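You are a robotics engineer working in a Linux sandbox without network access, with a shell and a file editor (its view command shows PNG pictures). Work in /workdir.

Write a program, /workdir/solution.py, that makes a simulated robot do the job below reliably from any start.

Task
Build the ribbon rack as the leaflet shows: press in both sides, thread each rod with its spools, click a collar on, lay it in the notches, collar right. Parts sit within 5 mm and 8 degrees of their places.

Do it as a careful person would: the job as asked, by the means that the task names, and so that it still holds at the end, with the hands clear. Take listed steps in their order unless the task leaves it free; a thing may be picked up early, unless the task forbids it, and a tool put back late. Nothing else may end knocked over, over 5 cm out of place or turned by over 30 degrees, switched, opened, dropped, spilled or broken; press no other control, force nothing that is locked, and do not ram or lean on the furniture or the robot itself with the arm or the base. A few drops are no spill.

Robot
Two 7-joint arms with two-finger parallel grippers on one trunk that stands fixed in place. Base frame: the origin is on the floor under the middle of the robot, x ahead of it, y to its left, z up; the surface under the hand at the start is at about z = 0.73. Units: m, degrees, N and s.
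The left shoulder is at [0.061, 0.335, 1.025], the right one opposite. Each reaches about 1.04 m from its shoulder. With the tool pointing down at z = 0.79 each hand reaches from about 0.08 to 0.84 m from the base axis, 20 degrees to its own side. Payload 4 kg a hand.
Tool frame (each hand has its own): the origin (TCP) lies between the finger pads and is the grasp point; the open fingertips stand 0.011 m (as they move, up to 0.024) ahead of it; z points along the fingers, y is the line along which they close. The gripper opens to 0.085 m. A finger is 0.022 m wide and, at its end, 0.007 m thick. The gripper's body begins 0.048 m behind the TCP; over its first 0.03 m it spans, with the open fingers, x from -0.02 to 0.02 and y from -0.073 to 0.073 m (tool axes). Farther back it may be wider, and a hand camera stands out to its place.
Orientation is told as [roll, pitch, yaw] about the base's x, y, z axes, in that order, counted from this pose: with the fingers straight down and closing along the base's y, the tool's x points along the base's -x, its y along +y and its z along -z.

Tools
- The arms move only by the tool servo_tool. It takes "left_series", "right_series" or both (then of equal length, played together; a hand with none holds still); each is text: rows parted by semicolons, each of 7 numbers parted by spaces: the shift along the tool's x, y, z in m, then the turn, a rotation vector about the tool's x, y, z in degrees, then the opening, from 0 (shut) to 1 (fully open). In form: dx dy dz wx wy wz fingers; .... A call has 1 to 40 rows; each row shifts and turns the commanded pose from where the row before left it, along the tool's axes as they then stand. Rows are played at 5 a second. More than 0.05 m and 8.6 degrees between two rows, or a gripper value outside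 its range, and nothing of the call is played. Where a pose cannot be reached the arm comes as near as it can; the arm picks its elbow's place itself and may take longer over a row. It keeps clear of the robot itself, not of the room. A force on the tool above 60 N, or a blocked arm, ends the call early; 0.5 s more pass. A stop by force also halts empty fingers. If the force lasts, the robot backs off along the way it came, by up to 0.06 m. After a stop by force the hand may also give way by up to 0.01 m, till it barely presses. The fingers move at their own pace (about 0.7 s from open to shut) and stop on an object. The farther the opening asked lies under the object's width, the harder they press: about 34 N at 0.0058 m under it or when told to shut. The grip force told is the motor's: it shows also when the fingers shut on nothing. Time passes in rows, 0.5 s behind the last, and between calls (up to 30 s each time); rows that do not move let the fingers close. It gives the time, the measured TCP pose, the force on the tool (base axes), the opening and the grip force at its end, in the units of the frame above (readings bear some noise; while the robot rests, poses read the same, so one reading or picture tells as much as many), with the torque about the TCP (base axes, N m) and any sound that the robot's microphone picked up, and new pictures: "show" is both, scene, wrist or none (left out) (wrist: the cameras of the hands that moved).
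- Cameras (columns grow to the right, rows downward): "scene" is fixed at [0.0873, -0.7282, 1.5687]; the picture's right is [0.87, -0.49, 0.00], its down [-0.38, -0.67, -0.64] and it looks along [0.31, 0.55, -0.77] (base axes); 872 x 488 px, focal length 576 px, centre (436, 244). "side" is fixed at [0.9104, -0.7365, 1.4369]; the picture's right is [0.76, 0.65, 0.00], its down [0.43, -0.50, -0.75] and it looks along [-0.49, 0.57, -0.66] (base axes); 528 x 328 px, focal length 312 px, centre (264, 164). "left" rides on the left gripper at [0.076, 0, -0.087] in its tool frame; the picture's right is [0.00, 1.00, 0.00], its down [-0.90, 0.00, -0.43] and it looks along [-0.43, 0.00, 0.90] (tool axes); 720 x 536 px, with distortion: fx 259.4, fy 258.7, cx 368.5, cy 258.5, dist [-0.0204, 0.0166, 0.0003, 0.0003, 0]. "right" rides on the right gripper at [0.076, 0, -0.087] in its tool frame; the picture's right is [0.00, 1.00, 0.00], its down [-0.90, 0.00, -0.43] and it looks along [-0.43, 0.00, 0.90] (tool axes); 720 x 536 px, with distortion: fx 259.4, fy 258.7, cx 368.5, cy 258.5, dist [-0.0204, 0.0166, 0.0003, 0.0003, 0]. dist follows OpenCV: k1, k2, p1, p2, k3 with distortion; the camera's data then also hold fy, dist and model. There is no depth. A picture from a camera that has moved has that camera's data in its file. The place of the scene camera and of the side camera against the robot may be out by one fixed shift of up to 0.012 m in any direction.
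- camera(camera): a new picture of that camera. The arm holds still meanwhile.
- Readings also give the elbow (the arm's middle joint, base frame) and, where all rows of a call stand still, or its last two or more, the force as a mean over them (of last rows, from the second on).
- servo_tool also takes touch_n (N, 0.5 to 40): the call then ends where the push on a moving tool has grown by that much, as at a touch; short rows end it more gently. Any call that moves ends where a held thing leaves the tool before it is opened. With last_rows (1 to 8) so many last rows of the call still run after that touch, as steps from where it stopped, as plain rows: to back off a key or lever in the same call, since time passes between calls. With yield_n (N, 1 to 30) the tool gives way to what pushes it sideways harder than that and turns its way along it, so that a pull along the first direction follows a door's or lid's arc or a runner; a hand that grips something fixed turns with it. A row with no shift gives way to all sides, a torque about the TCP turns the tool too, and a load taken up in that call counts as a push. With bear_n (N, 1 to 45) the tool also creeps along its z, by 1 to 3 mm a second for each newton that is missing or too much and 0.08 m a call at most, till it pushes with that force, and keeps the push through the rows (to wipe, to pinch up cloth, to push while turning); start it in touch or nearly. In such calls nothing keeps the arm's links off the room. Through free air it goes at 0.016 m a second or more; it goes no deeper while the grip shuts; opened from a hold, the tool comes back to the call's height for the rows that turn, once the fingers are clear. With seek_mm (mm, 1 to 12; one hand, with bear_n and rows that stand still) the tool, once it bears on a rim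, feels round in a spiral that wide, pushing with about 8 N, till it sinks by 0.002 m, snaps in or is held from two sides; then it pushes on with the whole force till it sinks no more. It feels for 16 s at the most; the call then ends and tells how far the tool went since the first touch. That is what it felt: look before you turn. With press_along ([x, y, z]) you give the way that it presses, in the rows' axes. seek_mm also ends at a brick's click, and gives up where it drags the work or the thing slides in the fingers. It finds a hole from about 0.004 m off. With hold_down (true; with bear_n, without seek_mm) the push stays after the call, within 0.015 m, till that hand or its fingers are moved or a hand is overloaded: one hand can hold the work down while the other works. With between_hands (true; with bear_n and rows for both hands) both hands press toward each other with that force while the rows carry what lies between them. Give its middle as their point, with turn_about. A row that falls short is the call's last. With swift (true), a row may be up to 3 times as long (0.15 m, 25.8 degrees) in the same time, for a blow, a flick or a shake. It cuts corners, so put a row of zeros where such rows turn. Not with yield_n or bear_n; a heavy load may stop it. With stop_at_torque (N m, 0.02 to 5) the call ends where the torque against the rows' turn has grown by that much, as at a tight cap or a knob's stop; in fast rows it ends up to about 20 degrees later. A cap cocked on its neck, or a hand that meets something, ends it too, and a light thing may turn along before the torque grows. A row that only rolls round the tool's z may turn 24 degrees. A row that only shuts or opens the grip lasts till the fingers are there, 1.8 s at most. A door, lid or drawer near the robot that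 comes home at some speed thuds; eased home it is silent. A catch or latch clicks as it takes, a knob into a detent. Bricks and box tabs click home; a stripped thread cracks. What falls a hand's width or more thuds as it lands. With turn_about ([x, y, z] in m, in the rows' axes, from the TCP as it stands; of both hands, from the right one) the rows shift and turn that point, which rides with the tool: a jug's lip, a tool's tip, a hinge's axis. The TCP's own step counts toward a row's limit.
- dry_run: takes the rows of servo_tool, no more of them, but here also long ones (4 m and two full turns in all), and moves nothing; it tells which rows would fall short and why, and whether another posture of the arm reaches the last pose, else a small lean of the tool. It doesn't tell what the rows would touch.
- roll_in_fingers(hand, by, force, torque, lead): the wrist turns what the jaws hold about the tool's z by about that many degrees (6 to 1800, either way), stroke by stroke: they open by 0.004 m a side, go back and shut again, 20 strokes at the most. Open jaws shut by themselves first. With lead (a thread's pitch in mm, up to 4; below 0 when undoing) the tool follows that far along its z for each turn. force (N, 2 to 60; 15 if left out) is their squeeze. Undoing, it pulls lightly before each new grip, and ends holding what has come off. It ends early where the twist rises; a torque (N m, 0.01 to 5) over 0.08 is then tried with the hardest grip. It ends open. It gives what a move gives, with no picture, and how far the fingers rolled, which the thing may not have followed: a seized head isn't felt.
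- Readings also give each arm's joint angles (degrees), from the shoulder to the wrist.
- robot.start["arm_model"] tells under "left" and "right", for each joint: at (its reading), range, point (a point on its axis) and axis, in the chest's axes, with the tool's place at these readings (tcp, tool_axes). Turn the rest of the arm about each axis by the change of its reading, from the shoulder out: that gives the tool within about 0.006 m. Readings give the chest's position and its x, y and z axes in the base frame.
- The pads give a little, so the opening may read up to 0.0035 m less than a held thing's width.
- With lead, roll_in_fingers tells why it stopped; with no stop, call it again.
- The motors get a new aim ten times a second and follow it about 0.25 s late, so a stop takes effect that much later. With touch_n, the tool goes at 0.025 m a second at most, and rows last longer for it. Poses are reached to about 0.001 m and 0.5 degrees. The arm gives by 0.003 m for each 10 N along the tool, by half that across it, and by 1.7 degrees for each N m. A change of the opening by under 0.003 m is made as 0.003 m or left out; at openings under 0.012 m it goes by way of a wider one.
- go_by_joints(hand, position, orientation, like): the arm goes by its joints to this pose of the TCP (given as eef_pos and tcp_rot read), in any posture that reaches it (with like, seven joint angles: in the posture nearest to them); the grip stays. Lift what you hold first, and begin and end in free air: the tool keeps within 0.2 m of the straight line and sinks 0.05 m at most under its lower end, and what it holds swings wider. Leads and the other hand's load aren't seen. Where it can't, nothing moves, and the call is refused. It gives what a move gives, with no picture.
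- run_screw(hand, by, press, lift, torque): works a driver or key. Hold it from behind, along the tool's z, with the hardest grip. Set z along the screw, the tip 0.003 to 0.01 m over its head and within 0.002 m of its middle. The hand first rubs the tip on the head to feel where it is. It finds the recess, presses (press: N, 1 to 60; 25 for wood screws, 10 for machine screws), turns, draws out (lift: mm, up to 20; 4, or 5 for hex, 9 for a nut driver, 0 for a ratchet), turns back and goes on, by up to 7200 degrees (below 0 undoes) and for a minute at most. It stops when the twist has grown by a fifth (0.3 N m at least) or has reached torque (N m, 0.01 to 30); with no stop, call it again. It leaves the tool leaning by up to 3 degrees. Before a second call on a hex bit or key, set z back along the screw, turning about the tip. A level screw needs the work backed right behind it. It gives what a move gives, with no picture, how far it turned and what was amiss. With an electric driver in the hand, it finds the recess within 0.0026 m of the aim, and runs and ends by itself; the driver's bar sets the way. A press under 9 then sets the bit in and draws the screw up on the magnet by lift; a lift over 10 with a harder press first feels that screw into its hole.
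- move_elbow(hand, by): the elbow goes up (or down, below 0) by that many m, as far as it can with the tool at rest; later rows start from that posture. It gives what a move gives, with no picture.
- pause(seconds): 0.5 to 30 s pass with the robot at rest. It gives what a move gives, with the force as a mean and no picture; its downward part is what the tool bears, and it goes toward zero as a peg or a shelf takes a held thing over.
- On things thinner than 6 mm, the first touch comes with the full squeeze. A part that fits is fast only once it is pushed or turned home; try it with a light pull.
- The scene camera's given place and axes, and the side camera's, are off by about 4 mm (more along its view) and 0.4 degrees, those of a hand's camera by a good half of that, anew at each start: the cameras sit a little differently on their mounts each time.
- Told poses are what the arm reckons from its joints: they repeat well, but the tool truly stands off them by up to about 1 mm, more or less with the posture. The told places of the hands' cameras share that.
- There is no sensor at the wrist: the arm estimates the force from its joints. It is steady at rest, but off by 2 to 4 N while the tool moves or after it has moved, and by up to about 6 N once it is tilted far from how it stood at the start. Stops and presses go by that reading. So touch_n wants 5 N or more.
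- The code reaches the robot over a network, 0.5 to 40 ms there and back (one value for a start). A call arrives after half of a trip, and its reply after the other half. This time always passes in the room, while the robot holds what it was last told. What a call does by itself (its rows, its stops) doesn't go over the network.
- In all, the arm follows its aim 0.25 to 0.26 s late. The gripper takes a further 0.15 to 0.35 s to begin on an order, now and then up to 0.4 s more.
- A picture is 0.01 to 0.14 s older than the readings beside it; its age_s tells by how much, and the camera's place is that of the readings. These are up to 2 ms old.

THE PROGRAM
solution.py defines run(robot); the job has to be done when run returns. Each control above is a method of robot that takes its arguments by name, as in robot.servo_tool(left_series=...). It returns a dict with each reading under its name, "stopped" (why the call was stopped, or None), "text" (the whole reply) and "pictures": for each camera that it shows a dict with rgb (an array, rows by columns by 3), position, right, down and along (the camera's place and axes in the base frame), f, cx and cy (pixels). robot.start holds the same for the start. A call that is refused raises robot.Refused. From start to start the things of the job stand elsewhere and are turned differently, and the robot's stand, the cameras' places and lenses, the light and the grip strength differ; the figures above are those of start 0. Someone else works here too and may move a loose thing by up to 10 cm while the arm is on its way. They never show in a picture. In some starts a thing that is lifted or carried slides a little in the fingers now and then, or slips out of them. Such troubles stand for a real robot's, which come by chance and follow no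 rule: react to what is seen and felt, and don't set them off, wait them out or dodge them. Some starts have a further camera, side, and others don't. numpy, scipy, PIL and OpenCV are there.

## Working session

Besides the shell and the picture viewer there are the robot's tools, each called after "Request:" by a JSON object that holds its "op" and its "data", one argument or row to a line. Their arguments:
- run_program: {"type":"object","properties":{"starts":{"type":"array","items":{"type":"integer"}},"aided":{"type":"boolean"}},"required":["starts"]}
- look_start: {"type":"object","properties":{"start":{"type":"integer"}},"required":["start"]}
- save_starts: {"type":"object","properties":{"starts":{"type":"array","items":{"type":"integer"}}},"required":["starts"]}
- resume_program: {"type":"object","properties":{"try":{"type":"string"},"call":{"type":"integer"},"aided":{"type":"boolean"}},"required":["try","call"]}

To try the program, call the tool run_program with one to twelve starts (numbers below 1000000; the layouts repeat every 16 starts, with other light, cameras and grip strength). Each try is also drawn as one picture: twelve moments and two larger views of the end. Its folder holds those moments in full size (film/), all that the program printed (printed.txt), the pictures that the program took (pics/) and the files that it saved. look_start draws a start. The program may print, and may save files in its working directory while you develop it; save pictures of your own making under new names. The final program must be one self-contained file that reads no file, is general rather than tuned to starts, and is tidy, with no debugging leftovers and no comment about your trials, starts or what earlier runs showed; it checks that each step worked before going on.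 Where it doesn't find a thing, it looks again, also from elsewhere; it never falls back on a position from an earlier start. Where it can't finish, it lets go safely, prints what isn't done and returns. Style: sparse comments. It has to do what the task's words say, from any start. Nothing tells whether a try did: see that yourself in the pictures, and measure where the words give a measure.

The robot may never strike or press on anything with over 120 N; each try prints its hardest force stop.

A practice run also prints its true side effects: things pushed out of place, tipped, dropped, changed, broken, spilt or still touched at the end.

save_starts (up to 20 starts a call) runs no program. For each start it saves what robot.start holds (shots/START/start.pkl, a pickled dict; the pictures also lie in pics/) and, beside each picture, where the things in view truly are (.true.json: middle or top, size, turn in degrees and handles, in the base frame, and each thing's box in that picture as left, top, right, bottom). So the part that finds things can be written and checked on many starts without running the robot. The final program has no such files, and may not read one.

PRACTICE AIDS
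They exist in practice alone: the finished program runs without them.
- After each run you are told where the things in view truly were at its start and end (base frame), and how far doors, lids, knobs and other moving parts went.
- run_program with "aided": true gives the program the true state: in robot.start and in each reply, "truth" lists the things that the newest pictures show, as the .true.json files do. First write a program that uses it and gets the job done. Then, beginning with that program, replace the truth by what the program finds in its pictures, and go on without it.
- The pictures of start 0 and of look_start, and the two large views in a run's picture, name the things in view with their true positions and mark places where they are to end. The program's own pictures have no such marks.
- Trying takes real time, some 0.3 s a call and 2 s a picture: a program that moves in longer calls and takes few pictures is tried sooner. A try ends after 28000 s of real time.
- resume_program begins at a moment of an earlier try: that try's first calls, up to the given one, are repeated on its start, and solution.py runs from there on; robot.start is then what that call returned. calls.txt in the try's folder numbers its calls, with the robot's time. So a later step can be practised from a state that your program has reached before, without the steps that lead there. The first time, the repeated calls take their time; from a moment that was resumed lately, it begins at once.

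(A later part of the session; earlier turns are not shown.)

Request:
{"op": "run_program", "data": {
  "starts": [155,156,157,158,159,160,161,162,163,164]
}}

```text
start 155: the program ran to its end; ended at 952 s after 531 calls; force stops 0; side effects: none; picture: runs/059_start155/film.png
truly, at the start (base frame, m): spool rod middle [0.469, 0.035, 0.815], turned -90.0 degrees; red ribbon spool middle [0.541, -0.338, 0.75], turned 157.0 degrees; gold ribbon spool middle [0.564, 0.255, 0.75], turned -90.0 degrees; green ribbon spool middle [0.553, -0.447, 0.75], turned -33.0 degrees; white ribbon spool middle [0.659, 0.17, 0.75], turned -90.0 degrees; spool rod middle [0.569, 0.035, 0.815], turned -90.0 degrees; blue ribbon spool middle [0.489, 0.188, 0.75], turned -99.0 degrees; white ribbon spool middle [0.435, -0.516, 0.75], turned 11.0 degrees; pink ribbon spool middle [0.469, 0.255, 0.75], turned -90.0 degrees; red ribbon spool middle [0.71, 0.344, 0.749], turned -159.0 degrees; spool rod middle [0.636, 0.04, 0.811], turned -93.0 degrees; green ribbon spool middle [0.564, 0.17, 0.75], turned -90.0 degrees; pink ribbon spool middle [0.435, -0.409, 0.75], turned 16.0 degrees; gold ribbon spool middle [0.688, -0.448, 0.75], turned 122.0 degrees; blue ribbon spool middle [0.633, -0.355, 0.75], turned -135.0 degrees; stepped rack side middle [0.579, -0.225, 0.787], turned -90.0 degrees
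truly, at the end (base frame, m): spool rod middle [0.642, -0.099, 0.829], turned -180.0 degrees; red ribbon spool middle [0.519, -0.065, 0.796], turned -180.0 degrees; gold ribbon spool middle [0.642, -0.109, 0.828], turned 0.0 degrees; green ribbon spool middle [0.519, -0.11, 0.796], turned 0.0 degrees; white ribbon spool middle [0.581, -0.087, 0.812], turned -180.0 degrees; spool rod middle [0.581, -0.1, 0.813], turned 0.0 degrees; blue ribbon spool middle [0.642, -0.131, 0.828], turned -179.0 degrees; white ribbon spool middle [0.519, -0.132, 0.796], turned -180.0 degrees; pink ribbon spool middle [0.642, -0.086, 0.828], turned -180.0 degrees; red ribbon spool middle [0.581, -0.132, 0.812], turned -180.0 degrees; spool rod middle [0.519, -0.1, 0.797], turned 0.0 degrees; green ribbon spool middle [0.642, -0.064, 0.828], turned 0.0 degrees; pink ribbon spool middle [0.581, -0.11, 0.812], turned 0.0 degrees; gold ribbon spool middle [0.519, -0.087, 0.796], turned -180.0 degrees; blue ribbon spool middle [0.581, -0.065, 0.812], turned 0.0 degrees; stepped rack side middle [0.58, -0.038, 0.795], turned -90.0 degrees

start 156: the program ran to its end; ended at 1003 s after 532 calls; force stops 0; side effects: none; picture: runs/059_start156/film.png
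truly, at the start (base frame, m): spool rod middle [0.519, -0.015, 0.815], turned -90.0 degrees; red ribbon spool middle [0.571, -0.406, 0.75], turned -55.0 degrees; gold ribbon spool middle [0.614, 0.205, 0.75], turned -90.0 degrees; green ribbon spool middle [0.596, -0.533, 0.75], turned -47.0 degrees; white ribbon spool middle [0.761, 0.13, 0.75], turned 64.0 degrees; spool rod middle [0.715, -0.044, 0.751], turned -126.0 degrees; blue ribbon spool middle [0.525, 0.166, 0.75], turned 47.0 degrees; white ribbon spool middle [0.51, -0.554, 0.75], turned -178.0 degrees; pink ribbon spool middle [0.499, 0.261, 0.75], turned 59.0 degrees; red ribbon spool middle [0.72, 0.228, 0.75], turned 95.0 degrees; spool rod middle [0.719, -0.015, 0.815], turned -90.0 degrees; green ribbon spool middle [0.614, 0.12, 0.75], turned -90.0 degrees; pink ribbon spool middle [0.452, -0.389, 0.75], turned 92.0 degrees; gold ribbon spool middle [0.712, -0.572, 0.75], turned 5.0 degrees; blue ribbon spool middle [0.709, -0.4, 0.75], turned -90.0 degrees; stepped rack side middle [0.629, -0.275, 0.787], turned -90.0 degrees
truly, at the end (base frame, m): spool rod middle [0.7, -0.169, 0.829], turned 1.0 degrees; red ribbon spool middle [0.638, -0.202, 0.812], turned -180.0 degrees; gold ribbon spool middle [0.576, -0.157, 0.796], turned -179.0 degrees; green ribbon spool middle [0.699, -0.134, 0.828], turned -180.0 degrees; white ribbon spool middle [0.638, -0.156, 0.812], turned -179.0 degrees; spool rod middle [0.638, -0.17, 0.813], turned -179.0 degrees; blue ribbon spool middle [0.637, -0.134, 0.812], turned -179.0 degrees; white ribbon spool middle [0.576, -0.202, 0.796], turned -179.0 degrees; pink ribbon spool middle [0.7, -0.156, 0.828], turned -179.0 degrees; red ribbon spool middle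 [0.576, -0.135, 0.796], turned 1.0 degrees; spool rod middle [0.576, -0.17, 0.797], turned 1.0 degrees; green ribbon spool middle [0.576, -0.18, 0.796], turned -179.0 degrees; pink ribbon spool middle [0.638, -0.179, 0.812], turned 1.0 degrees; gold ribbon spool middle [0.699, -0.178, 0.828], turned -179.0 degrees; blue ribbon spool middle [0.7, -0.2, 0.828], turned -179.0 degrees; stepped rack side middle [0.636, -0.108, 0.795], turned -89.0 degrees

start 157: the program ran to its end; ended at 874 s after 481 calls; force stops 0; side effects: none; picture: runs/059_start157/film.png
truly, at the start (base frame, m): spool rod middle [0.511, 0.018, 0.811], turned 65.0 degrees; red ribbon spool middle [0.564, -0.35, 0.75], turned -90.0 degrees; gold ribbon spool middle [0.564, 0.255, 0.75], turned -90.0 degrees; green ribbon spool middle [0.541, -0.426, 0.75], turned -124.0 degrees; white ribbon spool middle [0.74, 0.197, 0.75], turned -136.0 degrees; spool rod middle [0.569, 0.035, 0.815], turned -90.0 degrees; blue ribbon spool middle [0.469, 0.17, 0.75], turned -90.0 degrees; white ribbon spool middle [0.419, -0.463, 0.75], turned -19.0 degrees; pink ribbon spool middle [0.466, 0.348, 0.748], turned -174.0 degrees; red ribbon spool middle [0.703, 0.331, 0.75], turned -142.0 degrees; spool rod middle [0.669, 0.035, 0.815], turned -90.0 degrees; green ribbon spool middle [0.564, 0.17, 0.75], turned -90.0 degrees; pink ribbon spool middle [0.438, -0.332, 0.75], turned -157.0 degrees; gold ribbon spool middle [0.64, -0.419, 0.75], turned 15.0 degrees; blue ribbon spool middle [0.659, -0.35, 0.75], turned -90.0 degrees; stepped rack side middle [0.579, -0.225, 0.787], turned -90.0 degrees
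truly, at the end (base frame, m): spool rod middle [0.641, -0.1, 0.829], turned -180.0 degrees; red ribbon spool middle [0.516, -0.064, 0.796], turned 0.0 degrees; gold ribbon spool middle [0.641, -0.109, 0.828], turned 0.0 degrees; green ribbon spool middle [0.516, -0.109, 0.796], turned 0.0 degrees; white ribbon spool middle [0.578, -0.087, 0.812], turned 180.0 degrees; spool rod middle [0.579, -0.1, 0.813], turned 0.0 degrees; blue ribbon spool middle [0.641, -0.131, 0.828], turned 0.0 degrees; white ribbon spool middle [0.516, -0.131, 0.796], turned -180.0 degrees; pink ribbon spool middle [0.64, -0.087, 0.828], turned 0.0 degrees; red ribbon spool middle [0.578, -0.131, 0.812], turned 180.0 degrees; spool rod middle [0.516, -0.1, 0.797], turned 0.0 degrees; green ribbon spool middle [0.641, -0.064, 0.828], turned 0.0 degrees; pink ribbon spool middle [0.579, -0.109, 0.812], turned 0.0 degrees; gold ribbon spool middle [0.516, -0.086, 0.796], turned -180.0 degrees; blue ribbon spool middle [0.578, -0.064, 0.812], turned 0.0 degrees; stepped rack side middle [0.578, -0.038, 0.795], turned -90.0 degrees

start 158: the program ran to its end; ended at 1237 s after 509 calls; force stops 0; side effects: none; picture: runs/059_start158/film.png
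truly, at the start (base frame, m): spool rod middle [0.446, -0.081, 0.765], turned -138.0 degrees; red ribbon spool middle [0.464, -0.4, 0.75], turned -90.0 degrees; gold ribbon spool middle [0.461, 0.229, 0.75], turned 10.0 degrees; green ribbon spool middle [0.445, -0.561, 0.75], turned 136.0 degrees; white ribbon spool middle [0.668, 0.126, 0.75], turned -178.0 degrees; spool rod middle [0.469, -0.014, 0.815], turned -91.0 degrees; blue ribbon spool middle [0.369, 0.12, 0.75], turned -90.0 degrees; white ribbon spool middle [0.298, -0.474, 0.75], turned -117.0 degrees; pink ribbon spool middle [0.369, 0.205, 0.75], turned -90.0 degrees; red ribbon spool middle [0.565, 0.28, 0.75], turned -123.0 degrees; spool rod middle [0.475, -0.041, 0.766], turned -40.0 degrees; green ribbon spool middle [0.464, 0.12, 0.75], turned -90.0 degrees; pink ribbon spool middle [0.355, -0.386, 0.75], turned -69.0 degrees; gold ribbon spool middle [0.558, -0.57, 0.75], turned -178.0 degrees; blue ribbon spool middle [0.581, -0.393, 0.75], turned -75.0 degrees; stepped rack side middle [0.479, -0.275, 0.787], turned -90.0 degrees
truly, at the end (base frame, m): spool rod middle [0.569, -0.014, 0.815], turned 12.0 degrees; red ribbon spool middle [0.464, -0.4, 0.75], turned -90.0 degrees; gold ribbon spool middle [0.461, 0.229, 0.75], turned 10.0 degrees; green ribbon spool middle [0.445, -0.561, 0.75], turned 136.0 degrees; white ribbon spool middle [0.668, 0.126, 0.75], turned -178.0 degrees; spool rod middle [0.469, -0.014, 0.815], turned -91.0 degrees; blue ribbon spool middle [0.369, 0.12, 0.75], turned -90.0 degrees; white ribbon spool middle [0.298, -0.474, 0.75], turned -117.0 degrees; pink ribbon spool middle [0.369, 0.205, 0.75], turned -90.0 degrees; red ribbon spool middle [0.565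, 0.28, 0.75], turned -123.0 degrees; spool rod middle [0.368, -0.015, 0.815], turned 173.0 degrees; green ribbon spool middle [0.368, -0.015, 0.78], turned -100.0 degrees; pink ribbon spool middle [0.355, -0.386, 0.75], turned -69.0 degrees; gold ribbon spool middle [0.558, -0.57, 0.75], turned -178.0 degrees; blue ribbon spool middle [0.581, -0.393, 0.75], turned -75.0 degrees; stepped rack side middle [0.48, -0.088, 0.795], turned -90.0 degrees
Given up (there is no room to take the next part). Still to do: thread the back rod, click its collar on, lay the back rod in its notches, thread the middle rod, click its collar on, lay the middle rod in its notches, thread the front rod, click its collar on, lay the front rod in its notches.

start 159: the program ran to its end; ended at 941 s after 533 calls; force stops 0; side effects: none; picture: runs/059_start159/film.png
truly, at the start (base frame, m): spool rod middle [0.562, 0.132, 0.751], turned -84.0 degrees; red ribbon spool middle [0.563, -0.292, 0.75], turned -6.0 degrees; gold ribbon spool middle [0.564, 0.305, 0.75], turned -90.0 degrees; green ribbon spool middle [0.593, -0.467, 0.75], turned 104.0 degrees; white ribbon spool middle [0.736, 0.225, 0.75], turned -89.0 degrees; spool rod middle [0.666, 0.038, 0.759], turned 75.0 degrees; blue ribbon spool middle [0.469, 0.22, 0.75], turned -90.0 degrees; white ribbon spool middle [0.505, -0.458, 0.75], turned 84.0 degrees; pink ribbon spool middle [0.436, 0.293, 0.75], turned 34.0 degrees; red ribbon spool middle [0.707, 0.319, 0.75], turned 1.0 degrees; spool rod middle [0.669, 0.085, 0.815], turned -90.0 degrees; green ribbon spool middle [0.55, 0.231, 0.75], turned 8.0 degrees; pink ribbon spool middle [0.457, -0.356, 0.75], turned -30.0 degrees; gold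 ribbon spool middle [0.706, -0.464, 0.75], turned 153.0 degrees; blue ribbon spool middle [0.726, -0.314, 0.75], turned 178.0 degrees; stepped rack side middle [0.579, -0.175, 0.787], turned -90.0 degrees
truly, at the end (base frame, m): spool rod middle [0.581, -0.051, 0.813], turned -179.0 degrees; red ribbon spool middle [0.518, -0.016, 0.796], turned 1.0 degrees; gold ribbon spool middle [0.518, -0.038, 0.796], turned 1.0 degrees; green ribbon spool middle [0.642, -0.014, 0.828], turned 1.0 degrees; white ribbon spool middle [0.581, -0.038, 0.812], turned 1.0 degrees; spool rod middle [0.642, -0.05, 0.829], turned 1.0 degrees; blue ribbon spool middle [0.58, -0.015, 0.812], turned 1.0 degrees; white ribbon spool middle [0.518, -0.083, 0.796], turned -179.0 degrees; pink ribbon spool middle [0.642, -0.037, 0.828], turned -179.0 degrees; red ribbon spool middle [0.581, -0.082, 0.812], turned 1.0 degrees; spool rod middle [0.518, -0.051, 0.797], turned 1.0 degrees; green ribbon spool middle [0.518, -0.061, 0.796], turned 1.0 degrees; pink ribbon spool middle [0.581, -0.06, 0.812], turned 1.0 degrees; gold ribbon spool middle [0.642, -0.059, 0.828], turned 1.0 degrees; blue ribbon spool middle [0.642, -0.081, 0.828], turned 1.0 degrees; stepped rack side middle [0.58, 0.012, 0.795], turned -89.0 degrees

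start 160: the program ran to its end; ended at 895 s after 506 calls; force stops 0; side effects: none; picture: runs/059_start160/film.png
truly, at the start (base frame, m): spool rod middle [0.455, -0.018, 0.811], turned 141.0 degrees; red ribbon spool middle [0.481, -0.388, 0.75], turned -80.0 degrees; gold ribbon spool middle [0.514, 0.205, 0.75], turned -90.0 degrees; green ribbon spool middle [0.499, -0.501, 0.75], turned -68.0 degrees; white ribbon spool middle [0.67, 0.106, 0.75], turned -86.0 degrees; spool rod middle [0.515, -0.015, 0.816], turned -90.0 degrees; blue ribbon spool middle [0.419, 0.12, 0.75], turned -90.0 degrees; white ribbon spool middle [0.407, -0.539, 0.75], turned 93.0 degrees; pink ribbon spool middle [0.399, 0.287, 0.75], turned 99.0 degrees; red ribbon spool middle [0.691, 0.238, 0.75], turned 144.0 degrees; spool rod middle [0.559, -0.014, 0.802], turned 135.0 degrees; green ribbon spool middle [0.514, 0.12, 0.75], turned -90.0 degrees; pink ribbon spool middle [0.348, -0.382, 0.75], turned 157.0 degrees; gold ribbon spool middle [0.616, -0.51, 0.75], turned -109.0 degrees; blue ribbon spool middle [0.641, -0.407, 0.75], turned 169.0 degrees; stepped rack side middle [0.529, -0.275, 0.787], turned -90.0 degrees
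truly, at the end (base frame, m): spool rod middle [0.589, -0.148, 0.829], turned 0.0 degrees; red ribbon spool middle [0.466, -0.114, 0.796], turned 0.0 degrees; gold ribbon spool middle [0.589, -0.158, 0.828], turned 0.0 degrees; green ribbon spool middle [0.465, -0.158, 0.796], turned 0.0 degrees; white ribbon spool middle [0.527, -0.136, 0.812], turned 0.0 degrees; spool rod middle [0.527, -0.149, 0.813], turned 0.0 degrees; blue ribbon spool middle [0.589, -0.18, 0.828], turned 0.0 degrees; white ribbon spool middle [0.466, -0.18, 0.796], turned 180.0 degrees; pink ribbon spool middle [0.589, -0.136, 0.828], turned 0.0 degrees; red ribbon spool middle [0.527, -0.181, 0.812], turned 179.0 degrees; spool rod middle [0.466, -0.149, 0.797], turned 180.0 degrees; green ribbon spool middle [0.589, -0.113, 0.828], turned 0.0 degrees; pink ribbon spool middle [0.527, -0.158, 0.812], turned 179.0 degrees; gold ribbon spool middle [0.465, -0.136, 0.796], turned 0.0 degrees; blue ribbon spool middle [0.527, -0.113, 0.812], turned 180.0 degrees; stepped rack side middle [0.527, -0.211, 0.795], turned -90.0 degrees

start 161: the program ran to its end; ended at 2011 s after 866 calls; force stops 1, the hardest at 237 N; side effects: rr spool02 on the floor; rr spool11 on the floor; picture: runs/059_start161/film.png
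truly, at the start (base frame, m): spool rod middle [0.401, 0.08, 0.811], turned -26.0 degrees; red ribbon spool middle [0.439, -0.31, 0.75], turned 85.0 degrees; gold ribbon spool middle [0.464, 0.305, 0.75], turned -90.0 degrees; green ribbon spool middle [0.442, -0.483, 0.75], turned -22.0 degrees; white ribbon spool middle [0.536, 0.231, 0.75], turned 11.0 degrees; spool rod middle [0.469, 0.085, 0.815], turned -90.0 degrees; blue ribbon spool middle [0.369, 0.22, 0.75], turned -90.0 degrees; white ribbon spool middle [0.299, -0.452, 0.75], turned 173.0 degrees; pink ribbon spool middle [0.391, 0.296, 0.75], turned -177.0 degrees; red ribbon spool middle [0.658, 0.272, 0.75], turned -37.0 degrees; spool rod middle [0.637, 0.095, 0.796], turned -93.0 degrees; green ribbon spool middle [0.464, 0.22, 0.75], turned -90.0 degrees; pink ribbon spool middle [0.344, -0.336, 0.75], turned -168.0 degrees; gold ribbon spool middle [0.572, -0.453, 0.75], turned 44.0 degrees; blue ribbon spool middle [0.6, -0.341, 0.75], turned -125.0 degrees; stepped rack side middle [0.479, -0.175, 0.787], turned -90.0 degrees
truly, at the end (base frame, m): spool rod middle [0.541, -0.05, 0.829], turned 180.0 degrees; red ribbon spool middle [0.391, -0.074, 0.783], turned 95.0 degrees; gold ribbon spool middle [0.541, -0.059, 0.828], turned 180.0 degrees; green ribbon spool middle [-0.881, 2.158, 0.025], turned -71.0 degrees; white ribbon spool middle [0.48, -0.038, 0.812], turned -180.0 degrees; spool rod middle [0.48, -0.052, 0.813], turned 0.0 degrees; blue ribbon spool middle [0.541, -0.081, 0.828], turned 0.0 degrees; white ribbon spool middle [-1.672, -0.352, 0.011], turned -9.0 degrees; pink ribbon spool middle [0.541, -0.038, 0.828], turned 0.0 degrees; red ribbon spool middle [0.481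, -0.084, 0.813], turned -180.0 degrees; spool rod middle [0.417, -0.075, 0.807], turned 68.0 degrees; green ribbon spool middle [0.541, -0.014, 0.828], turned 0.0 degrees; pink ribbon spool middle [0.481, -0.06, 0.813], turned -180.0 degrees; gold ribbon spool middle [0.442, -0.075, 0.815], turned 72.0 degrees; blue ribbon spool middle [0.48, -0.016, 0.812], turned 0.0 degrees; stepped rack side middle [0.479, 0.011, 0.795], turned -90.0 degrees
Given up (not found: rod). Still to do: click its collar on, lay the front rod in its notches.

start 162: the program ran to its end; ended at 1040 s after 561 calls; force stops 0; side effects: none; picture: runs/059_start162/film.png
truly, at the start (base frame, m): spool rod middle [0.421, 0.278, 0.764], turned 44.0 degrees; red ribbon spool middle [0.514, -0.2, 0.75], turned -90.0 degrees; gold ribbon spool middle [0.514, 0.405, 0.75], turned -90.0 degrees; green ribbon spool middle [0.506, -0.357, 0.75], turned 81.0 degrees; white ribbon spool middle [0.613, 0.365, 0.75], turned 167.0 degrees; spool rod middle [0.611, 0.219, 0.751], turned -62.0 degrees; blue ribbon spool middle [0.426, 0.314, 0.75], turned -128.0 degrees; white ribbon spool middle [0.371, -0.327, 0.75], turned 49.0 degrees; pink ribbon spool middle [0.418, 0.481, 0.75], turned 124.0 degrees; red ribbon spool middle [0.689, 0.415, 0.75], turned -26.0 degrees; spool rod middle [0.619, 0.185, 0.815], turned -91.0 degrees; green ribbon spool middle [0.514, 0.32, 0.75], turned -90.0 degrees; pink ribbon spool middle [0.366, -0.191, 0.75], turned 117.0 degrees; gold ribbon spool middle [0.62, -0.331, 0.75], turned -55.0 degrees; blue ribbon spool middle [0.586, -0.23, 0.75], turned -111.0 degrees; stepped rack side middle [0.529, -0.075, 0.787], turned -90.0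 degrees
truly, at the end (base frame, m): spool rod middle [0.592, 0.051, 0.829], turned 0.0 degrees; red ribbon spool middle [0.469, 0.086, 0.796], turned 0.0 degrees; gold ribbon spool middle [0.468, 0.064, 0.796], turned 180.0 degrees; green ribbon spool middle [0.468, 0.041, 0.796], turned 0.0 degrees; white ribbon spool middle [0.531, 0.063, 0.812], turned 180.0 degrees; spool rod middle [0.531, 0.05, 0.813], turned 0.0 degrees; blue ribbon spool middle [0.531, 0.086, 0.812], turned 0.0 degrees; white ribbon spool middle [0.468, 0.019, 0.796], turned 0.0 degrees; pink ribbon spool middle [0.531, 0.041, 0.812], turned 180.0 degrees; red ribbon spool middle [0.531, 0.019, 0.812], turned 0.0 degrees; spool rod middle [0.468, 0.051, 0.797], turned 180.0 degrees; green ribbon spool middle [0.592, 0.087, 0.828], turned 0.0 degrees; pink ribbon spool middle [0.592, 0.064, 0.828], turned 180.0 degrees; gold ribbon spool middle [0.592, 0.042, 0.828], turned 0.0 degrees; blue ribbon spool middle [0.592, 0.02, 0.828], turned 0.0 degrees; stepped rack side middle [0.53, 0.112, 0.795], turned -90.0 degrees

start 163: the program ran to its end; ended at 905 s after 490 calls; force stops 0; side effects: none; picture: runs/059_start163/film.png
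truly, at the start (base frame, m): spool rod middle [0.335, 0.065, 0.811], turned -162.0 degrees; red ribbon spool middle [0.454, -0.372, 0.75], turned -110.0 degrees; gold ribbon spool middle [0.464, 0.305, 0.75], turned -90.0 degrees; green ribbon spool middle [0.451, -0.452, 0.75], turned 161.0 degrees; white ribbon spool middle [0.634, 0.212, 0.75], turned 2.0 degrees; spool rod middle [0.469, 0.085, 0.815], turned -84.0 degrees; blue ribbon spool middle [0.389, 0.256, 0.75], turned 75.0 degrees; white ribbon spool middle [0.336, -0.397, 0.75], turned -31.0 degrees; pink ribbon spool middle [0.369, 0.381, 0.75], turned 180.0 degrees; red ribbon spool middle [0.633, 0.287, 0.75], turned -46.0 degrees; spool rod middle [0.47, 0.114, 0.751], turned 67.0 degrees; green ribbon spool middle [0.461, 0.228, 0.75], turned -171.0 degrees; pink ribbon spool middle [0.369, -0.3, 0.75], turned -90.0 degrees; gold ribbon spool middle [0.588, -0.451, 0.75], turned 32.0 degrees; blue ribbon spool middle [0.64, -0.365, 0.75], turned 111.0 degrees; stepped rack side middle [0.479, -0.175, 0.787], turned -90.0 degrees
truly, at the end (base frame, m): spool rod middle [0.54, -0.049, 0.829], turned 1.0 degrees; red ribbon spool middle [0.416, -0.014, 0.796], turned 0.0 degrees; gold ribbon spool middle [0.54, -0.058, 0.828], turned 1.0 degrees; green ribbon spool middle [0.416, -0.058, 0.796], turned -180.0 degrees; white ribbon spool middle [0.478, -0.038, 0.812], turned 0.0 degrees; spool rod middle [0.478, -0.051, 0.813], turned 0.0 degrees; blue ribbon spool middle [0.54, -0.081, 0.828], turned -179.0 degrees; white ribbon spool middle [0.416, -0.081, 0.796], turned 0.0 degrees; pink ribbon spool middle [0.54, -0.036, 0.828], turned 1.0 degrees; red ribbon spool middle [0.478, -0.082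, 0.812], turned 0.0 degrees; spool rod middle [0.416, -0.05, 0.797], turned -180.0 degrees; green ribbon spool middle [0.539, -0.014, 0.828], turned 1.0 degrees; pink ribbon spool middle [0.478, -0.06, 0.812], turned 0.0 degrees; gold ribbon spool middle [0.416, -0.036, 0.796], turned -180.0 degrees; blue ribbon spool middle [0.478, -0.015, 0.812], turned -180.0 degrees; stepped rack side middle [0.478, 0.012, 0.795], turned -90.0 degrees

start 164: the program ran to its end; ended at 903 s after 516 calls; force stops 0; side effects: none; picture: runs/059_start164/film.png
truly, at the start (base frame, m): spool rod middle [0.469, 0.085, 0.815], turned -90.0 degrees; red ribbon spool middle [0.543, -0.385, 0.75], turned 146.0 degrees; gold ribbon spool middle [0.564, 0.305, 0.75], turned -90.0 degrees; green ribbon spool middle [0.617, -0.46, 0.75], turned 85.0 degrees; white ribbon spool middle [0.687, 0.225, 0.75], turned 83.0 degrees; spool rod middle [0.569, 0.085, 0.815], turned -90.0 degrees; blue ribbon spool middle [0.469, 0.22, 0.75], turned -90.0 degrees; white ribbon spool middle [0.454, -0.467, 0.75], turned 38.0 degrees; pink ribbon spool middle [0.481, 0.371, 0.75], turned 67.0 degrees; red ribbon spool middle [0.695, 0.388, 0.75], turned -35.0 degrees; spool rod middle [0.669, 0.085, 0.815], turned -90.0 degrees; green ribbon spool middle [0.564, 0.22, 0.75], turned -90.0 degrees; pink ribbon spool middle [0.434, -0.313, 0.75], turned 121.0 degrees; gold ribbon spool middle [0.716, -0.416, 0.75], turned 141.0 degrees; blue ribbon spool middle [0.659, -0.3, 0.75], turned -90.0 degrees; stepped rack side middle [0.579, -0.175, 0.787], turned -90.0 degrees
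truly, at the end (base frame, m): spool rod middle [0.641, -0.05, 0.829], turned 0.0 degrees; red ribbon spool middle [0.517, -0.015, 0.796], turned -180.0 degrees; gold ribbon spool middle [0.517, -0.037, 0.796], turned -180.0 degrees; green ribbon spool middle [0.641, -0.014, 0.828], turned 0.0 degrees; white ribbon spool middle [0.579, -0.037, 0.812], turned -180.0 degrees; spool rod middle [0.579, -0.05, 0.813], turned 0.0 degrees; blue ribbon spool middle [0.641, -0.082, 0.828], turned 0.0 degrees; white ribbon spool middle [0.517, -0.082, 0.796], turned -180.0 degrees; pink ribbon spool middle [0.641, -0.038, 0.828], turned -180.0 degrees; red ribbon spool middle [0.579, -0.082, 0.812], turned 0.0 degrees; spool rod middle [0.517, -0.05, 0.797], turned -180.0 degrees; green ribbon spool middle [0.517, -0.06, 0.796], turned 180.0 degrees; pink ribbon spool middle [0.579, -0.06, 0.812], turned -180.0 degrees; gold ribbon spool middle [0.641, -0.06, 0.828], turned 0.0 degrees; blue ribbon spool middle [0.579, -0.014, 0.812], turned 0.0 degrees; stepped rack side middle [0.579, -0.111, 0.795], turned -90.0 degrees
```

View /workdir/runs/059_start158/film.png

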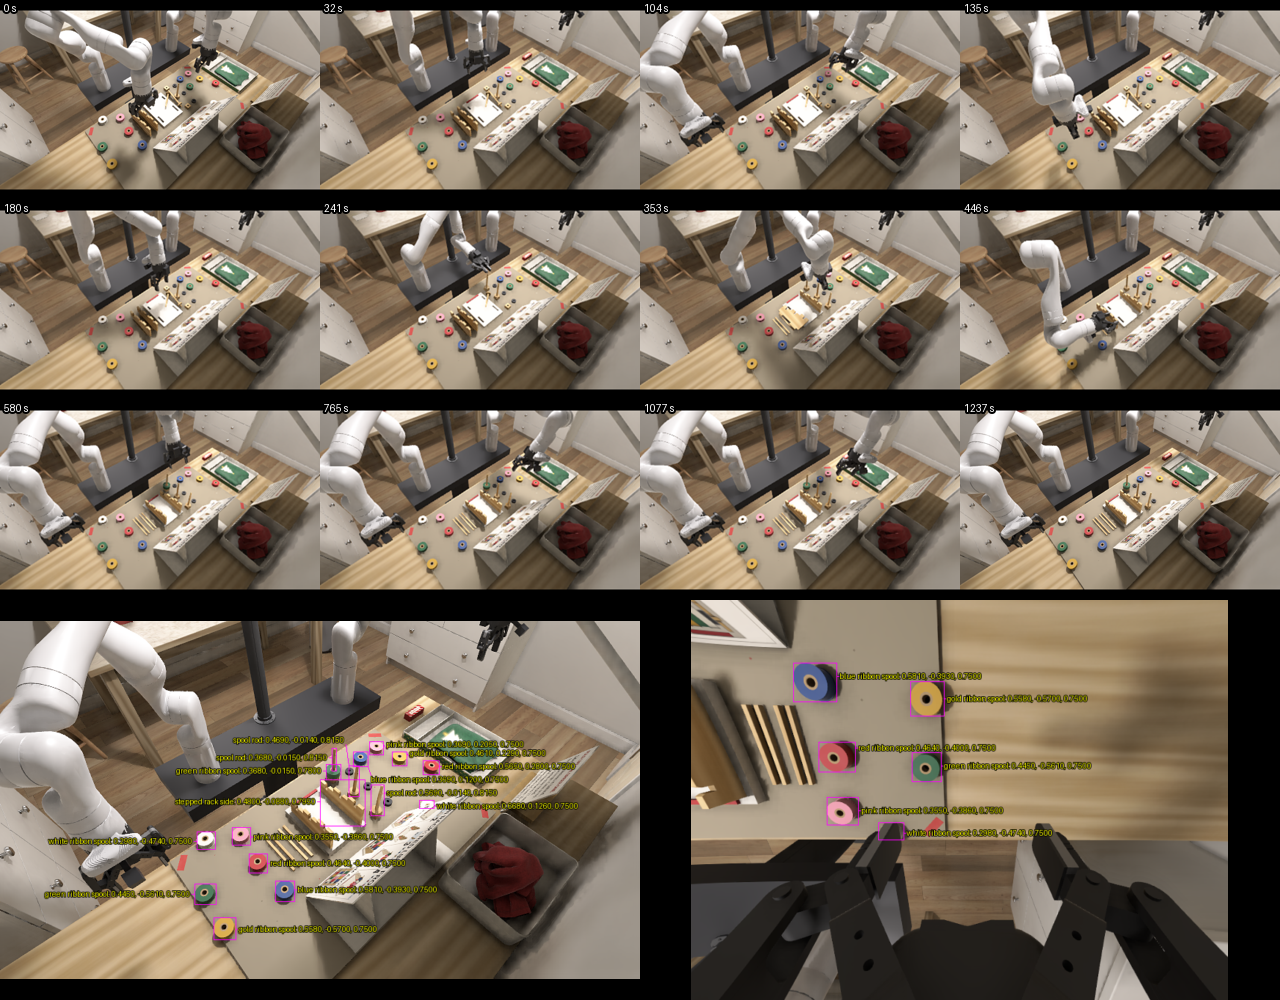

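View /workdir/runs/059_start161/film.png

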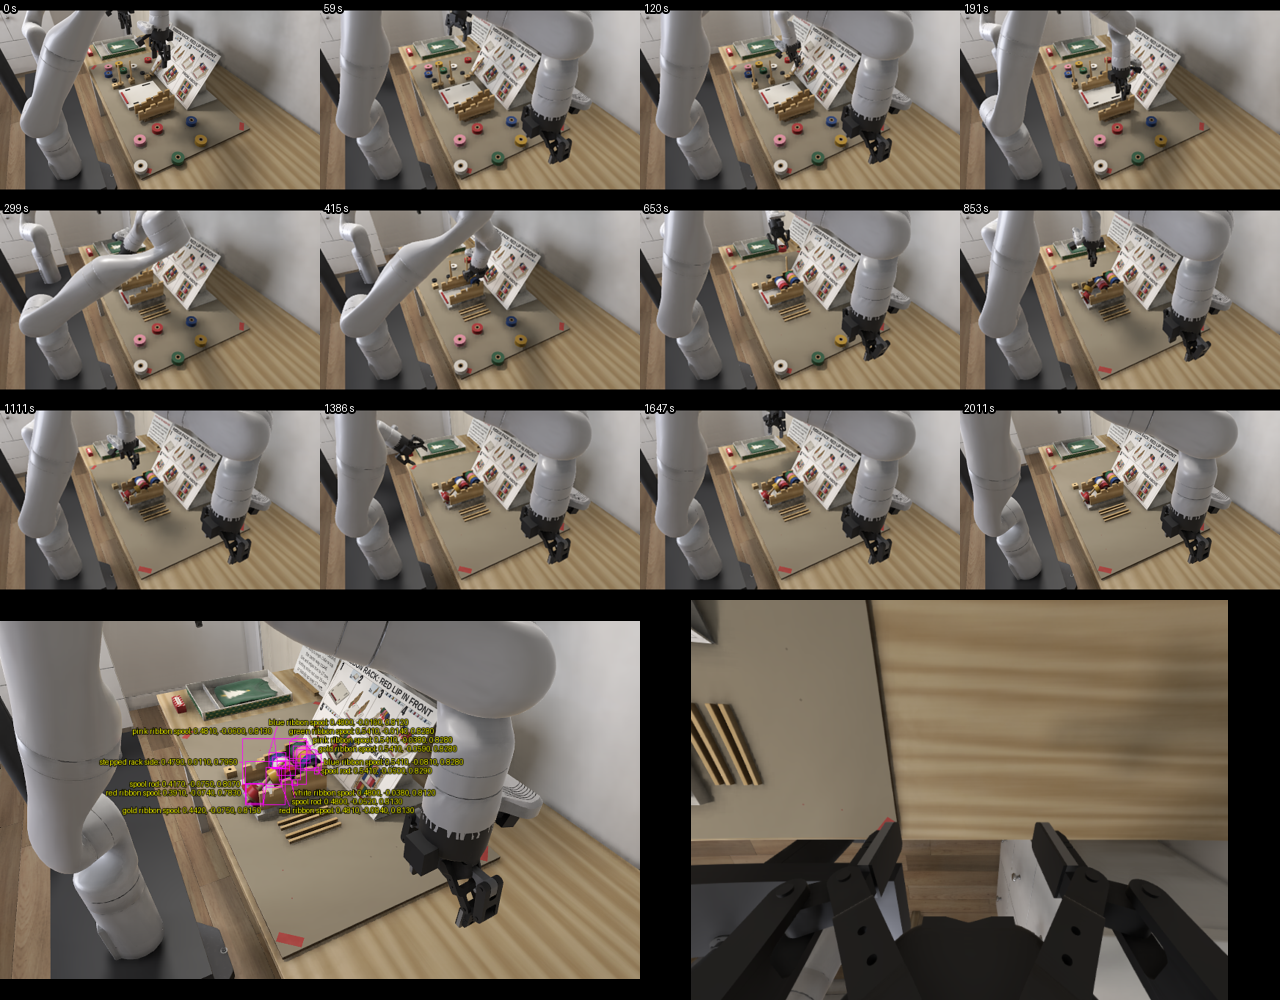

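```bash
cd /workdir; cat /tmp/poses.py; awk '{printf "%s:%s:%s ", $1,$2,substr($4,1,1)}' runs/059_start161/calls.txt | fold -w 230 | sed -n '22,36p'; echo; awk '{printf "%s:%s:%s ", $1,$2,substr($4,1,1)}' runs/059_start158/calls.txt | fold -w 230 | sed -n '1,16p'
```

```text
exec(open('/workdir/dev/off.py').read())
import json,os
run='/workdir/runs/'+sys.argv[1]; lo,hi=map(float,sys.argv[2:4]); kit=np.array(list(map(float,sys.argv[4:7])))
times=[l.split()[:2] for l in open(run+'/calls.txt') if 'camera' in l]
lens={h:Pose(CAMERA_ON_TOOL,TOOL_DOWN.T@camera_pose(json.load(open(run+'/pics/000_%s.json'%h))).R) for h in('left','right')}
files=[f for f in sorted(glob.glob(run+'/pics/*.json'),key=lambda f:int(os.path.basename(f).split('_')[0])) if not os.path.basename(f).startswith('000')]
for f,t in zip(files,times):
    if lo<float(t[1])<hi:
        tool=camera_pose(json.load(open(f)))@lens[f[:-5].split('_')[-1]].inv; back=-tool.axis
        print(os.path.basename(f)[:-5],*t,((tool.p-kit)*1e3).round(),'az%d tilt%d cam%+.1f'%(np.degrees(np.arctan2(back[1],back[0]))%360,angle(back,UP),tool.R[2,0]))
s 417:780.3:d 418:783.0:s 419:783.1:c 420:785.0:s 421:787.4:s 422:789.6:s 423:791.7:s 424:791.8:d 425:794.9:s 426:794.9:c 427:797.3:s 428:799.4:s 429:801.5:s 430:803.1:s 431:804.6:s 432:804.6:c 433:805.9:s 434:805.9:d 435:807.8:s 
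436:810.1:s 437:811.3:s 438:812.4:s 439:813.5:s 440:814.6:s 441:815.8:s 442:816.9:s 443:818.0:s 444:819.1:s 445:820.2:s 446:821.8:s 447:824.5:d 448:832.0:s 449:832.1:c 450:834.1:s 451:836.6:s 452:838.8:s 453:840.9:s 454:841.0:d 45
5:849.6:s 456:851.2:s 457:852.9:s 458:852.9:d 459:855.2:s 460:855.2:c 461:855.4:d 462:863.9:s 463:865.6:s 464:865.7:c 465:865.8:d 466:867.7:s 467:867.7:c 468:867.9:d 469:871.8:s 470:871.8:c 471:872.0:d 472:875.9:s 473:876.0:d 474:
879.1:s 475:879.1:c 476:879.3:d 477:882.2:s 478:882.2:c 479:882.4:d 480:886.1:s 481:886.1:c 482:886.3:d 483:894.9:s 484:896.5:s 485:896.5:c 486:926.5:d 487:935.1:s 488:935.8:s 489:935.8:c 490:935.9:d 491:938.1:s 492:938.1:c 493:93
8.2:d 494:940.6:s 495:940.6:c 496:940.7:d 497:942.8:s 498:942.9:c 499:943.0:d 500:945.1:s 501:945.1:c 502:975.2:d 503:977.8:s 504:977.8:c 505:977.9:d 506:981.0:s 507:981.1:c 508:981.2:d 509:983.9:s 510:983.9:c 511:984.1:d 512:992.
6:s 513:993.3:s 514:993.4:c 515:993.5:d 516:998.0:s 517:998.1:d 518:1005.0:s 519:1005.0:c 520:1005.2:d 521:1013.7:s 522:1015.4:s 523:1015.5:c 524:1015.6:d 525:1017.9:s 526:1017.9:c 527:1018.1:d 528:1022.6:s 529:1022.6:c 530:1052.6
:d 531:1058.4:s 532:1058.5:c 533:1058.6:d 534:1067.2:s 535:1068.3:s 536:1068.4:c 537:1068.5:d 538:1076.4:s 539:1076.5:c 540:1076.6:d 541:1078.3:s 542:1078.3:c 543:1078.5:d 544:1080.6:s 545:1080.6:c 546:1110.6:d 547:1112.8:s 548:11
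12.9:c 549:1113.0:d 550:1121.5:s 551:1123.7:s 552:1123.7:c 553:1123.8:d 554:1126.1:s 555:1126.2:c 556:1126.3:d 557:1131.6:s 558:1131.6:c 559:1131.8:d 560:1135.7:s 561:1135.8:d 562:1138.7:s 563:1138.7:c 564:1138.9:d 565:1146.2:s 56
6:1146.2:c 567:1146.3:d 568:1149.1:s 569:1149.1:c 570:1149.2:d 571:1152.3:s 572:1152.4:c 573:1182.4:d 574:1185.2:s 575:1185.2:c 576:1185.3:d 577:1187.4:s 578:1187.5:c 579:1187.6:d 580:1189.5:s 581:1189.5:c 582:1189.7:d 583:1191.6:
s 584:1191.6:c 585:1191.8:d 586:1193.9:s 587:1193.9:c 588:1223.9:d 589:1227.3:s 590:1227.3:c 591:1227.5:d 592:1227.6:d 593:1227.6:d 594:1229.4:s 595:1230.9:g 596:1231.0:d 597:1231.0:d 598:1231.1:d 599:1231.1:c 600:1231.2:d 601:123
6.4:s 602:1236.4:c 603:1236.6:d 604:1245.1:s 605:1245.8:s 606:1245.8:c 607:1246.0:d 608:1250.5:s 609:1250.5:d 610:1256.3:s 611:1256.3:c 612:1256.5:d 613:1265.0:s 614:1265.7:s 615:1265.7:c 616:1265.9:d 617:1268.0:s 618:1268.0:c 619
:1268.1:d 620:1271.9:s 621:1271.9:c 622:1301.9:d 623:1305.7:s 624:1305.8:d 625:1311.5:s 626:1311.5:c 627:1311.6:d 628:1313.8:s 629:1313.8:c 630:1313.9:d 631:1316.0:s 632:1316.1:c 633:1316.2:d 634:1318.3:s 635:1318.3:c 636:1318.5:d
 637:1320.6:s 638:1320.7:c 639:1350.7:d 640:1354.0:s 641:1354.1:c 642:1354.2:d 643:1360.5:s 644:1360.6:c 645:1360.7:d 646:1363.4:s 647:1363.5:c 648:1363.6:d 649:1372.2:s 650:1373.3:s 651:1373.3:c 652:1373.5:d 653:1378.0:s 654:1378
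.1:d 655:1386.0:s 656:1386.0:c 657:1386.2:d 658:1394.7:s 659:1397.0:s 660:1397.1:c 661:1397.2:d 662:1399.3:s 663:1399.3:c 664:1399.5:d 665:1403.6:s 666:1403.6:c 667:1433.7:d 668:1437.3:s 669:1437.3:d 670:1443.9:s 671:1443.9:c 672:
1444.0:d 673:1446.3:s 674:1446.4:c 675:1446.5:d 676:1448.8:s 677:1448.8:c 678:1449.0:d 679:1450.7:s 680:1450.7:c 681:1450.9:d 682:1453.4:s 683:1453.4:c 684:1483.5:d 685:1485.9:s 686:1485.9:c 687:1486.0:d 688:1488.6:s 689:1488.6:c 

1:0.2:d 2:5.9:s 3:5.9:d 4:8.8:s 5:8.8:c 6:9.4:d 7:11.9:s 8:11.9:c 9:12.0:d 10:20.4:s 11:20.4:c 12:20.5:d 13:23.0:s 14:23.0:c 15:23.1:d 16:31.7:s 17:34.6:s 18:34.6:c 19:34.7:d 20:43.2:s 21:45.0:s 22:45.0:c 23:45.1:d 24:49.4:s 25:49
.4:d 26:56.4:s 27:56.4:c 28:56.5:d 29:65.0:s 30:66.7:s 31:66.7:c 32:66.9:d 33:68.8:s 34:68.8:c 35:68.9:d 36:74.2:s 37:74.2:c 38:104.3:d 39:110.0:s 40:110.0:c 41:110.1:d 42:118.7:s 43:120.4:s 44:120.4:c 45:120.5:d 46:122.4:s 47:122
.4:c 48:122.5:d 49:127.8:s 50:127.8:c 51:128.0:d 52:132.1:s 53:132.1:d 54:135.2:s 55:135.2:c 56:135.3:d 57:137.9:s 58:137.9:c 59:138.0:d 60:142.3:s 61:142.3:c 62:142.4:d 63:151.0:s 64:152.7:s 65:152.7:c 66:170.4:d 67:178.9:s 68:18
0.0:s 69:180.0:c 70:180.1:d 71:182.2:s 72:182.2:c 73:182.3:d 74:184.4:s 75:184.4:c 76:184.6:d 77:186.3:s 78:186.3:c 79:186.4:d 80:188.9:s 81:188.9:c 82:201.0:d 83:205.0:s 84:205.0:c 85:206.9:s 86:209.5:s 87:211.2:s 88:213.3:s 89:2
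13.4:d 90:222.3:s 91:222.3:c 92:225.1:s 93:226.8:s 94:228.3:s 95:229.8:s 96:231.9:s 97:233.6:s 98:235.2:s 99:236.9:s 100:236.9:c 101:241.2:s 102:241.2:d 103:245.5:s 104:245.5:c 105:247.5:s 106:249.8:s 107:251.3:s 108:253.4:s 109:2
53.5:d 110:262.0:s 111:263.1:s 112:263.1:c 113:266.3:s 114:268.4:s 115:270.1:s 116:271.6:s 117:273.4:s 118:273.4:c 119:274.8:s 120:274.9:d 121:279.0:s 122:279.0:c 123:280.9:s 124:283.2:s 125:284.8:s 126:286.9:s 127:286.9:d 128:290
.1:s 129:290.1:c 130:292.1:s 131:292.2:c 132:294.6:s 133:296.7:s 134:298.0:s 135:299.1:s 136:300.2:s 137:301.3:s 138:302.4:s 139:303.5:s 140:305.5:s 141:307.2:s 142:307.2:c 143:308.4:s 144:308.4:d 145:310.9:s 146:310.9:c 147:312.9
:s 148:315.2:s 149:316.9:s 150:319.1:s 151:319.1:d 152:320.7:s 153:322.5:s 154:322.5:d 155:325.6:s 156:325.6:c 157:325.8:d 158:333.1:s 159:333.1:c 160:333.2:d 161:341.8:s 162:344.1:s 163:344.1:c 164:344.2:d 165:352.7:s 166:353.9:s
 167:353.9:c 168:354.0:d 169:358.5:s 170:358.6:d 171:365.5:s 172:365.5:c 173:365.6:d 174:374.1:s 175:375.4:s 176:375.5:c 177:375.6:d 178:377.7:s 179:377.7:c 180:377.8:d 181:382.7:s 182:382.8:c 183:396.6:d 184:400.7:s 185:400.7:d 1
86:406.8:s 187:406.9:c 188:407.0:d 189:409.1:s 190:409.1:c 191:409.2:d 192:411.3:s 193:411.3:c 194:411.4:d 195:413.0:s 196:413.0:c 197:413.1:d 198:421.4:s 199:421.4:c 200:430.9:d 201:433.8:s 202:433.8:c 203:435.8:s 204:438.1:s 205
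:440.3:s 206:442.4:s 207:442.5:d 208:446.4:s 209:446.4:c 210:448.5:s 211:448.5:c 212:450.7:s 213:452.8:s 214:454.1:s 215:455.7:s 216:457.4:s 217:457.4:c 218:457.5:d 219:461.4:s 220:461.4:c 221:463.4:s 222:465.7:s 223:467.4:s 224:4
69.5:s 225:469.6:d 226:471.9:s 227:471.9:c 228:473.9:s 229:473.9:c 230:476.3:s 231:478.4:s 232:479.7:s 233:480.9:s 234:482.0:s 235:483.1:s 236:484.6:s 237:486.3:s 238:486.3:c 239:488.2:s 240:488.2:d 241:492.5:s 242:492.5:c 243:494
.5:s 244:496.8:s 245:498.8:s 246:500.9:s 247:500.9:d 248:504.9:s 249:504.9:c 250:507.4:s 251:509.6:s 252:515.1:s 253:516.6:s 254:519.1:s 255:519.1:c 256:547.8:d 257:551.5:s 258:551.5:c 259:551.6:d 260:554.5:s 261:554.6:c 262:554.7
:d 263:558.6:s 264:558.6:c 265:558.7:d 266:567.2:s 267:569.0:s 268:569.0:c 269:569.1:d 270:573.4:s 271:573.4:d 272:579.9:s 273:580.0:c 274:580.1:d 275:588.6:s 276:590.1:s 277:590.1:c 278:590.3:d 279:592.2:s 280:592.2:c 281:592.3:d
 282:596.0:s 283:596.0:c 284:626.1:d 285:628.8:s 286:628.8:c 287:629.0:d 288:632.7:s 289:632.7:c 290:632.8:d 291:634.7:s 292:634.7:c 293:634.9:d 294:640.8:s 295:640.8:c 296:640.9:d 297:645.0:s 298:645.1:d 299:648.6:s 300:648.6:c 3
01:648.7:d 302:650.9:s 303:650.9:c 304:651.0:d 305:654.7:s 306:654.7:c 307:654.9:d 308:663.4:s 309:664.3:s 310:664.3:c 311:694.3:d 312:697.0:s 313:697.0:c 314:697.2:d 315:701.1:s 316:701.1:c 317:701.3:d 318:709.9:s 319:712.8:s 320
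```

```bash
cd /workdir && cat > solution.py <<'EOF'
def run(robot):
    print(robot.start["text"][:420])
    print([l for l in robot.start["text"].splitlines() if l.startswith(("heard", "stop"))])
    robot.camera(camera="left"); robot.camera(camera="scene")
EOF
```

```text
(no output)
```

Request:
{"op": "resume_program", "data": {
  "try": "059_start161",
  "call": 455
}}

```text
start 161: the program ran to its end; ended at 850 s after 2 calls; force stops 0; side effects: rr spool02 is still touched; rr spool22 is still touched; picture: runs/060_start161/film.png
truly, at the start (base frame, m): spool rod middle [0.401, 0.08, 0.811], turned -26.0 degrees; red ribbon spool middle [0.439, -0.31, 0.75], turned 85.0 degrees; gold ribbon spool middle [0.464, 0.305, 0.75], turned -90.0 degrees; green ribbon spool middle [0.442, -0.483, 0.75], turned -22.0 degrees; white ribbon spool middle [0.536, 0.231, 0.75], turned 11.0 degrees; spool rod middle [0.469, 0.085, 0.815], turned -90.0 degrees; blue ribbon spool middle [0.369, 0.22, 0.75], turned -90.0 degrees; white ribbon spool middle [0.299, -0.452, 0.75], turned 173.0 degrees; pink ribbon spool middle [0.391, 0.296, 0.75], turned -177.0 degrees; red ribbon spool middle [0.658, 0.272, 0.75], turned -37.0 degrees; spool rod middle [0.637, 0.095, 0.796], turned -93.0 degrees; green ribbon spool middle [0.464, 0.22, 0.75], turned -90.0 degrees; pink ribbon spool middle [0.344, -0.336, 0.75], turned -168.0 degrees; gold ribbon spool middle [0.572, -0.453, 0.75], turned 44.0 degrees; blue ribbon spool middle [0.6, -0.341, 0.75], turned -125.0 degrees; stepped rack side middle [0.479, -0.175, 0.787], turned -90.0 degrees
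truly, at the end (base frame, m): spool rod middle [0.541, -0.05, 0.829], turned 180.0 degrees; red ribbon spool middle [0.419, -0.01, 0.873], turned 162.0 degrees; gold ribbon spool middle [0.541, -0.059, 0.828], turned 180.0 degrees; green ribbon spool middle [0.462, -0.001, 0.885], turned 132.0 degrees; white ribbon spool middle [0.48, -0.037, 0.812], turned 0.0 degrees; spool rod middle [0.48, -0.05, 0.813], turned 0.0 degrees; blue ribbon spool middle [0.541, -0.081, 0.828], turned 0.0 degrees; white ribbon spool middle [0.483, 0.003, 0.889], turned -78.0 degrees; pink ribbon spool middle [0.541, -0.037, 0.828], turned 0.0 degrees; red ribbon spool middle [0.48, -0.082, 0.812], turned 0.0 degrees; spool rod middle [0.453, -0.003, 0.882], turned -86.0 degrees; green ribbon spool middle [0.541, -0.014, 0.828], turned 0.0 degrees; pink ribbon spool middle [0.479, -0.059, 0.812], turned -180.0 degrees; gold ribbon spool middle [0.441, -0.005, 0.88], turned 168.0 degrees; blue ribbon spool middle [0.48, -0.015, 0.812], turned 0.0 degrees; stepped rack side middle [0.479, 0.012, 0.795], turned -90.0 degrees
time_s: 849.6
left_eef_pos: [0.4548, -0.0071, 0.897]
left_tcp_rot: [16.7, 5.8, 18.1]
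left_contact_force: [-0.8, -1.4, -2.6]
left_ft_torque: [0.34, 0.04, 0.17]
left_finger_gap: 0.0497
left_finger_force: 30.4
left_joint angles: [18.2, 66.0, -71.6, 60.2, 54.0, 103.8, 88.5]
left_elbow: [0.4259, 0.2201, 1.2022]
right_eef_pos: [0.4615, -0.6361, 1.0022]
right_tcp_rot: [-0.2, 5.2, -180.0]
right_contact_force: [0.1, 0.4, 0.9]
[]
```

```bash
cd /workdir && cat > solution.py <<'EOF'
import numpy as np
from scipy.spatial.transform import Rotation as Ro
def run(robot):
    R = Ro.from_euler("xyz", robot.start["left_tcp_rot"], degrees=True).as_matrix() @ np.diag([-1., 1, -1])
    rows = []
    for i in range(12):
        w = R.T @ [0, 0, -6.0]; d = R.T @ [-0.002, -0.003, 0]
        rows.append(" ".join("%.5f" % v for v in [*d, *w, 42 / 85]))
        R = R @ Ro.from_rotvec(w, degrees=True).as_matrix()
    r = robot.servo_tool(left_series=";".join(rows))
    print(r["text"][:260])
    print([l for l in r["text"].splitlines() if l.startswith(("heard", "stop"))])
EOF
```

```text
(no output)
```

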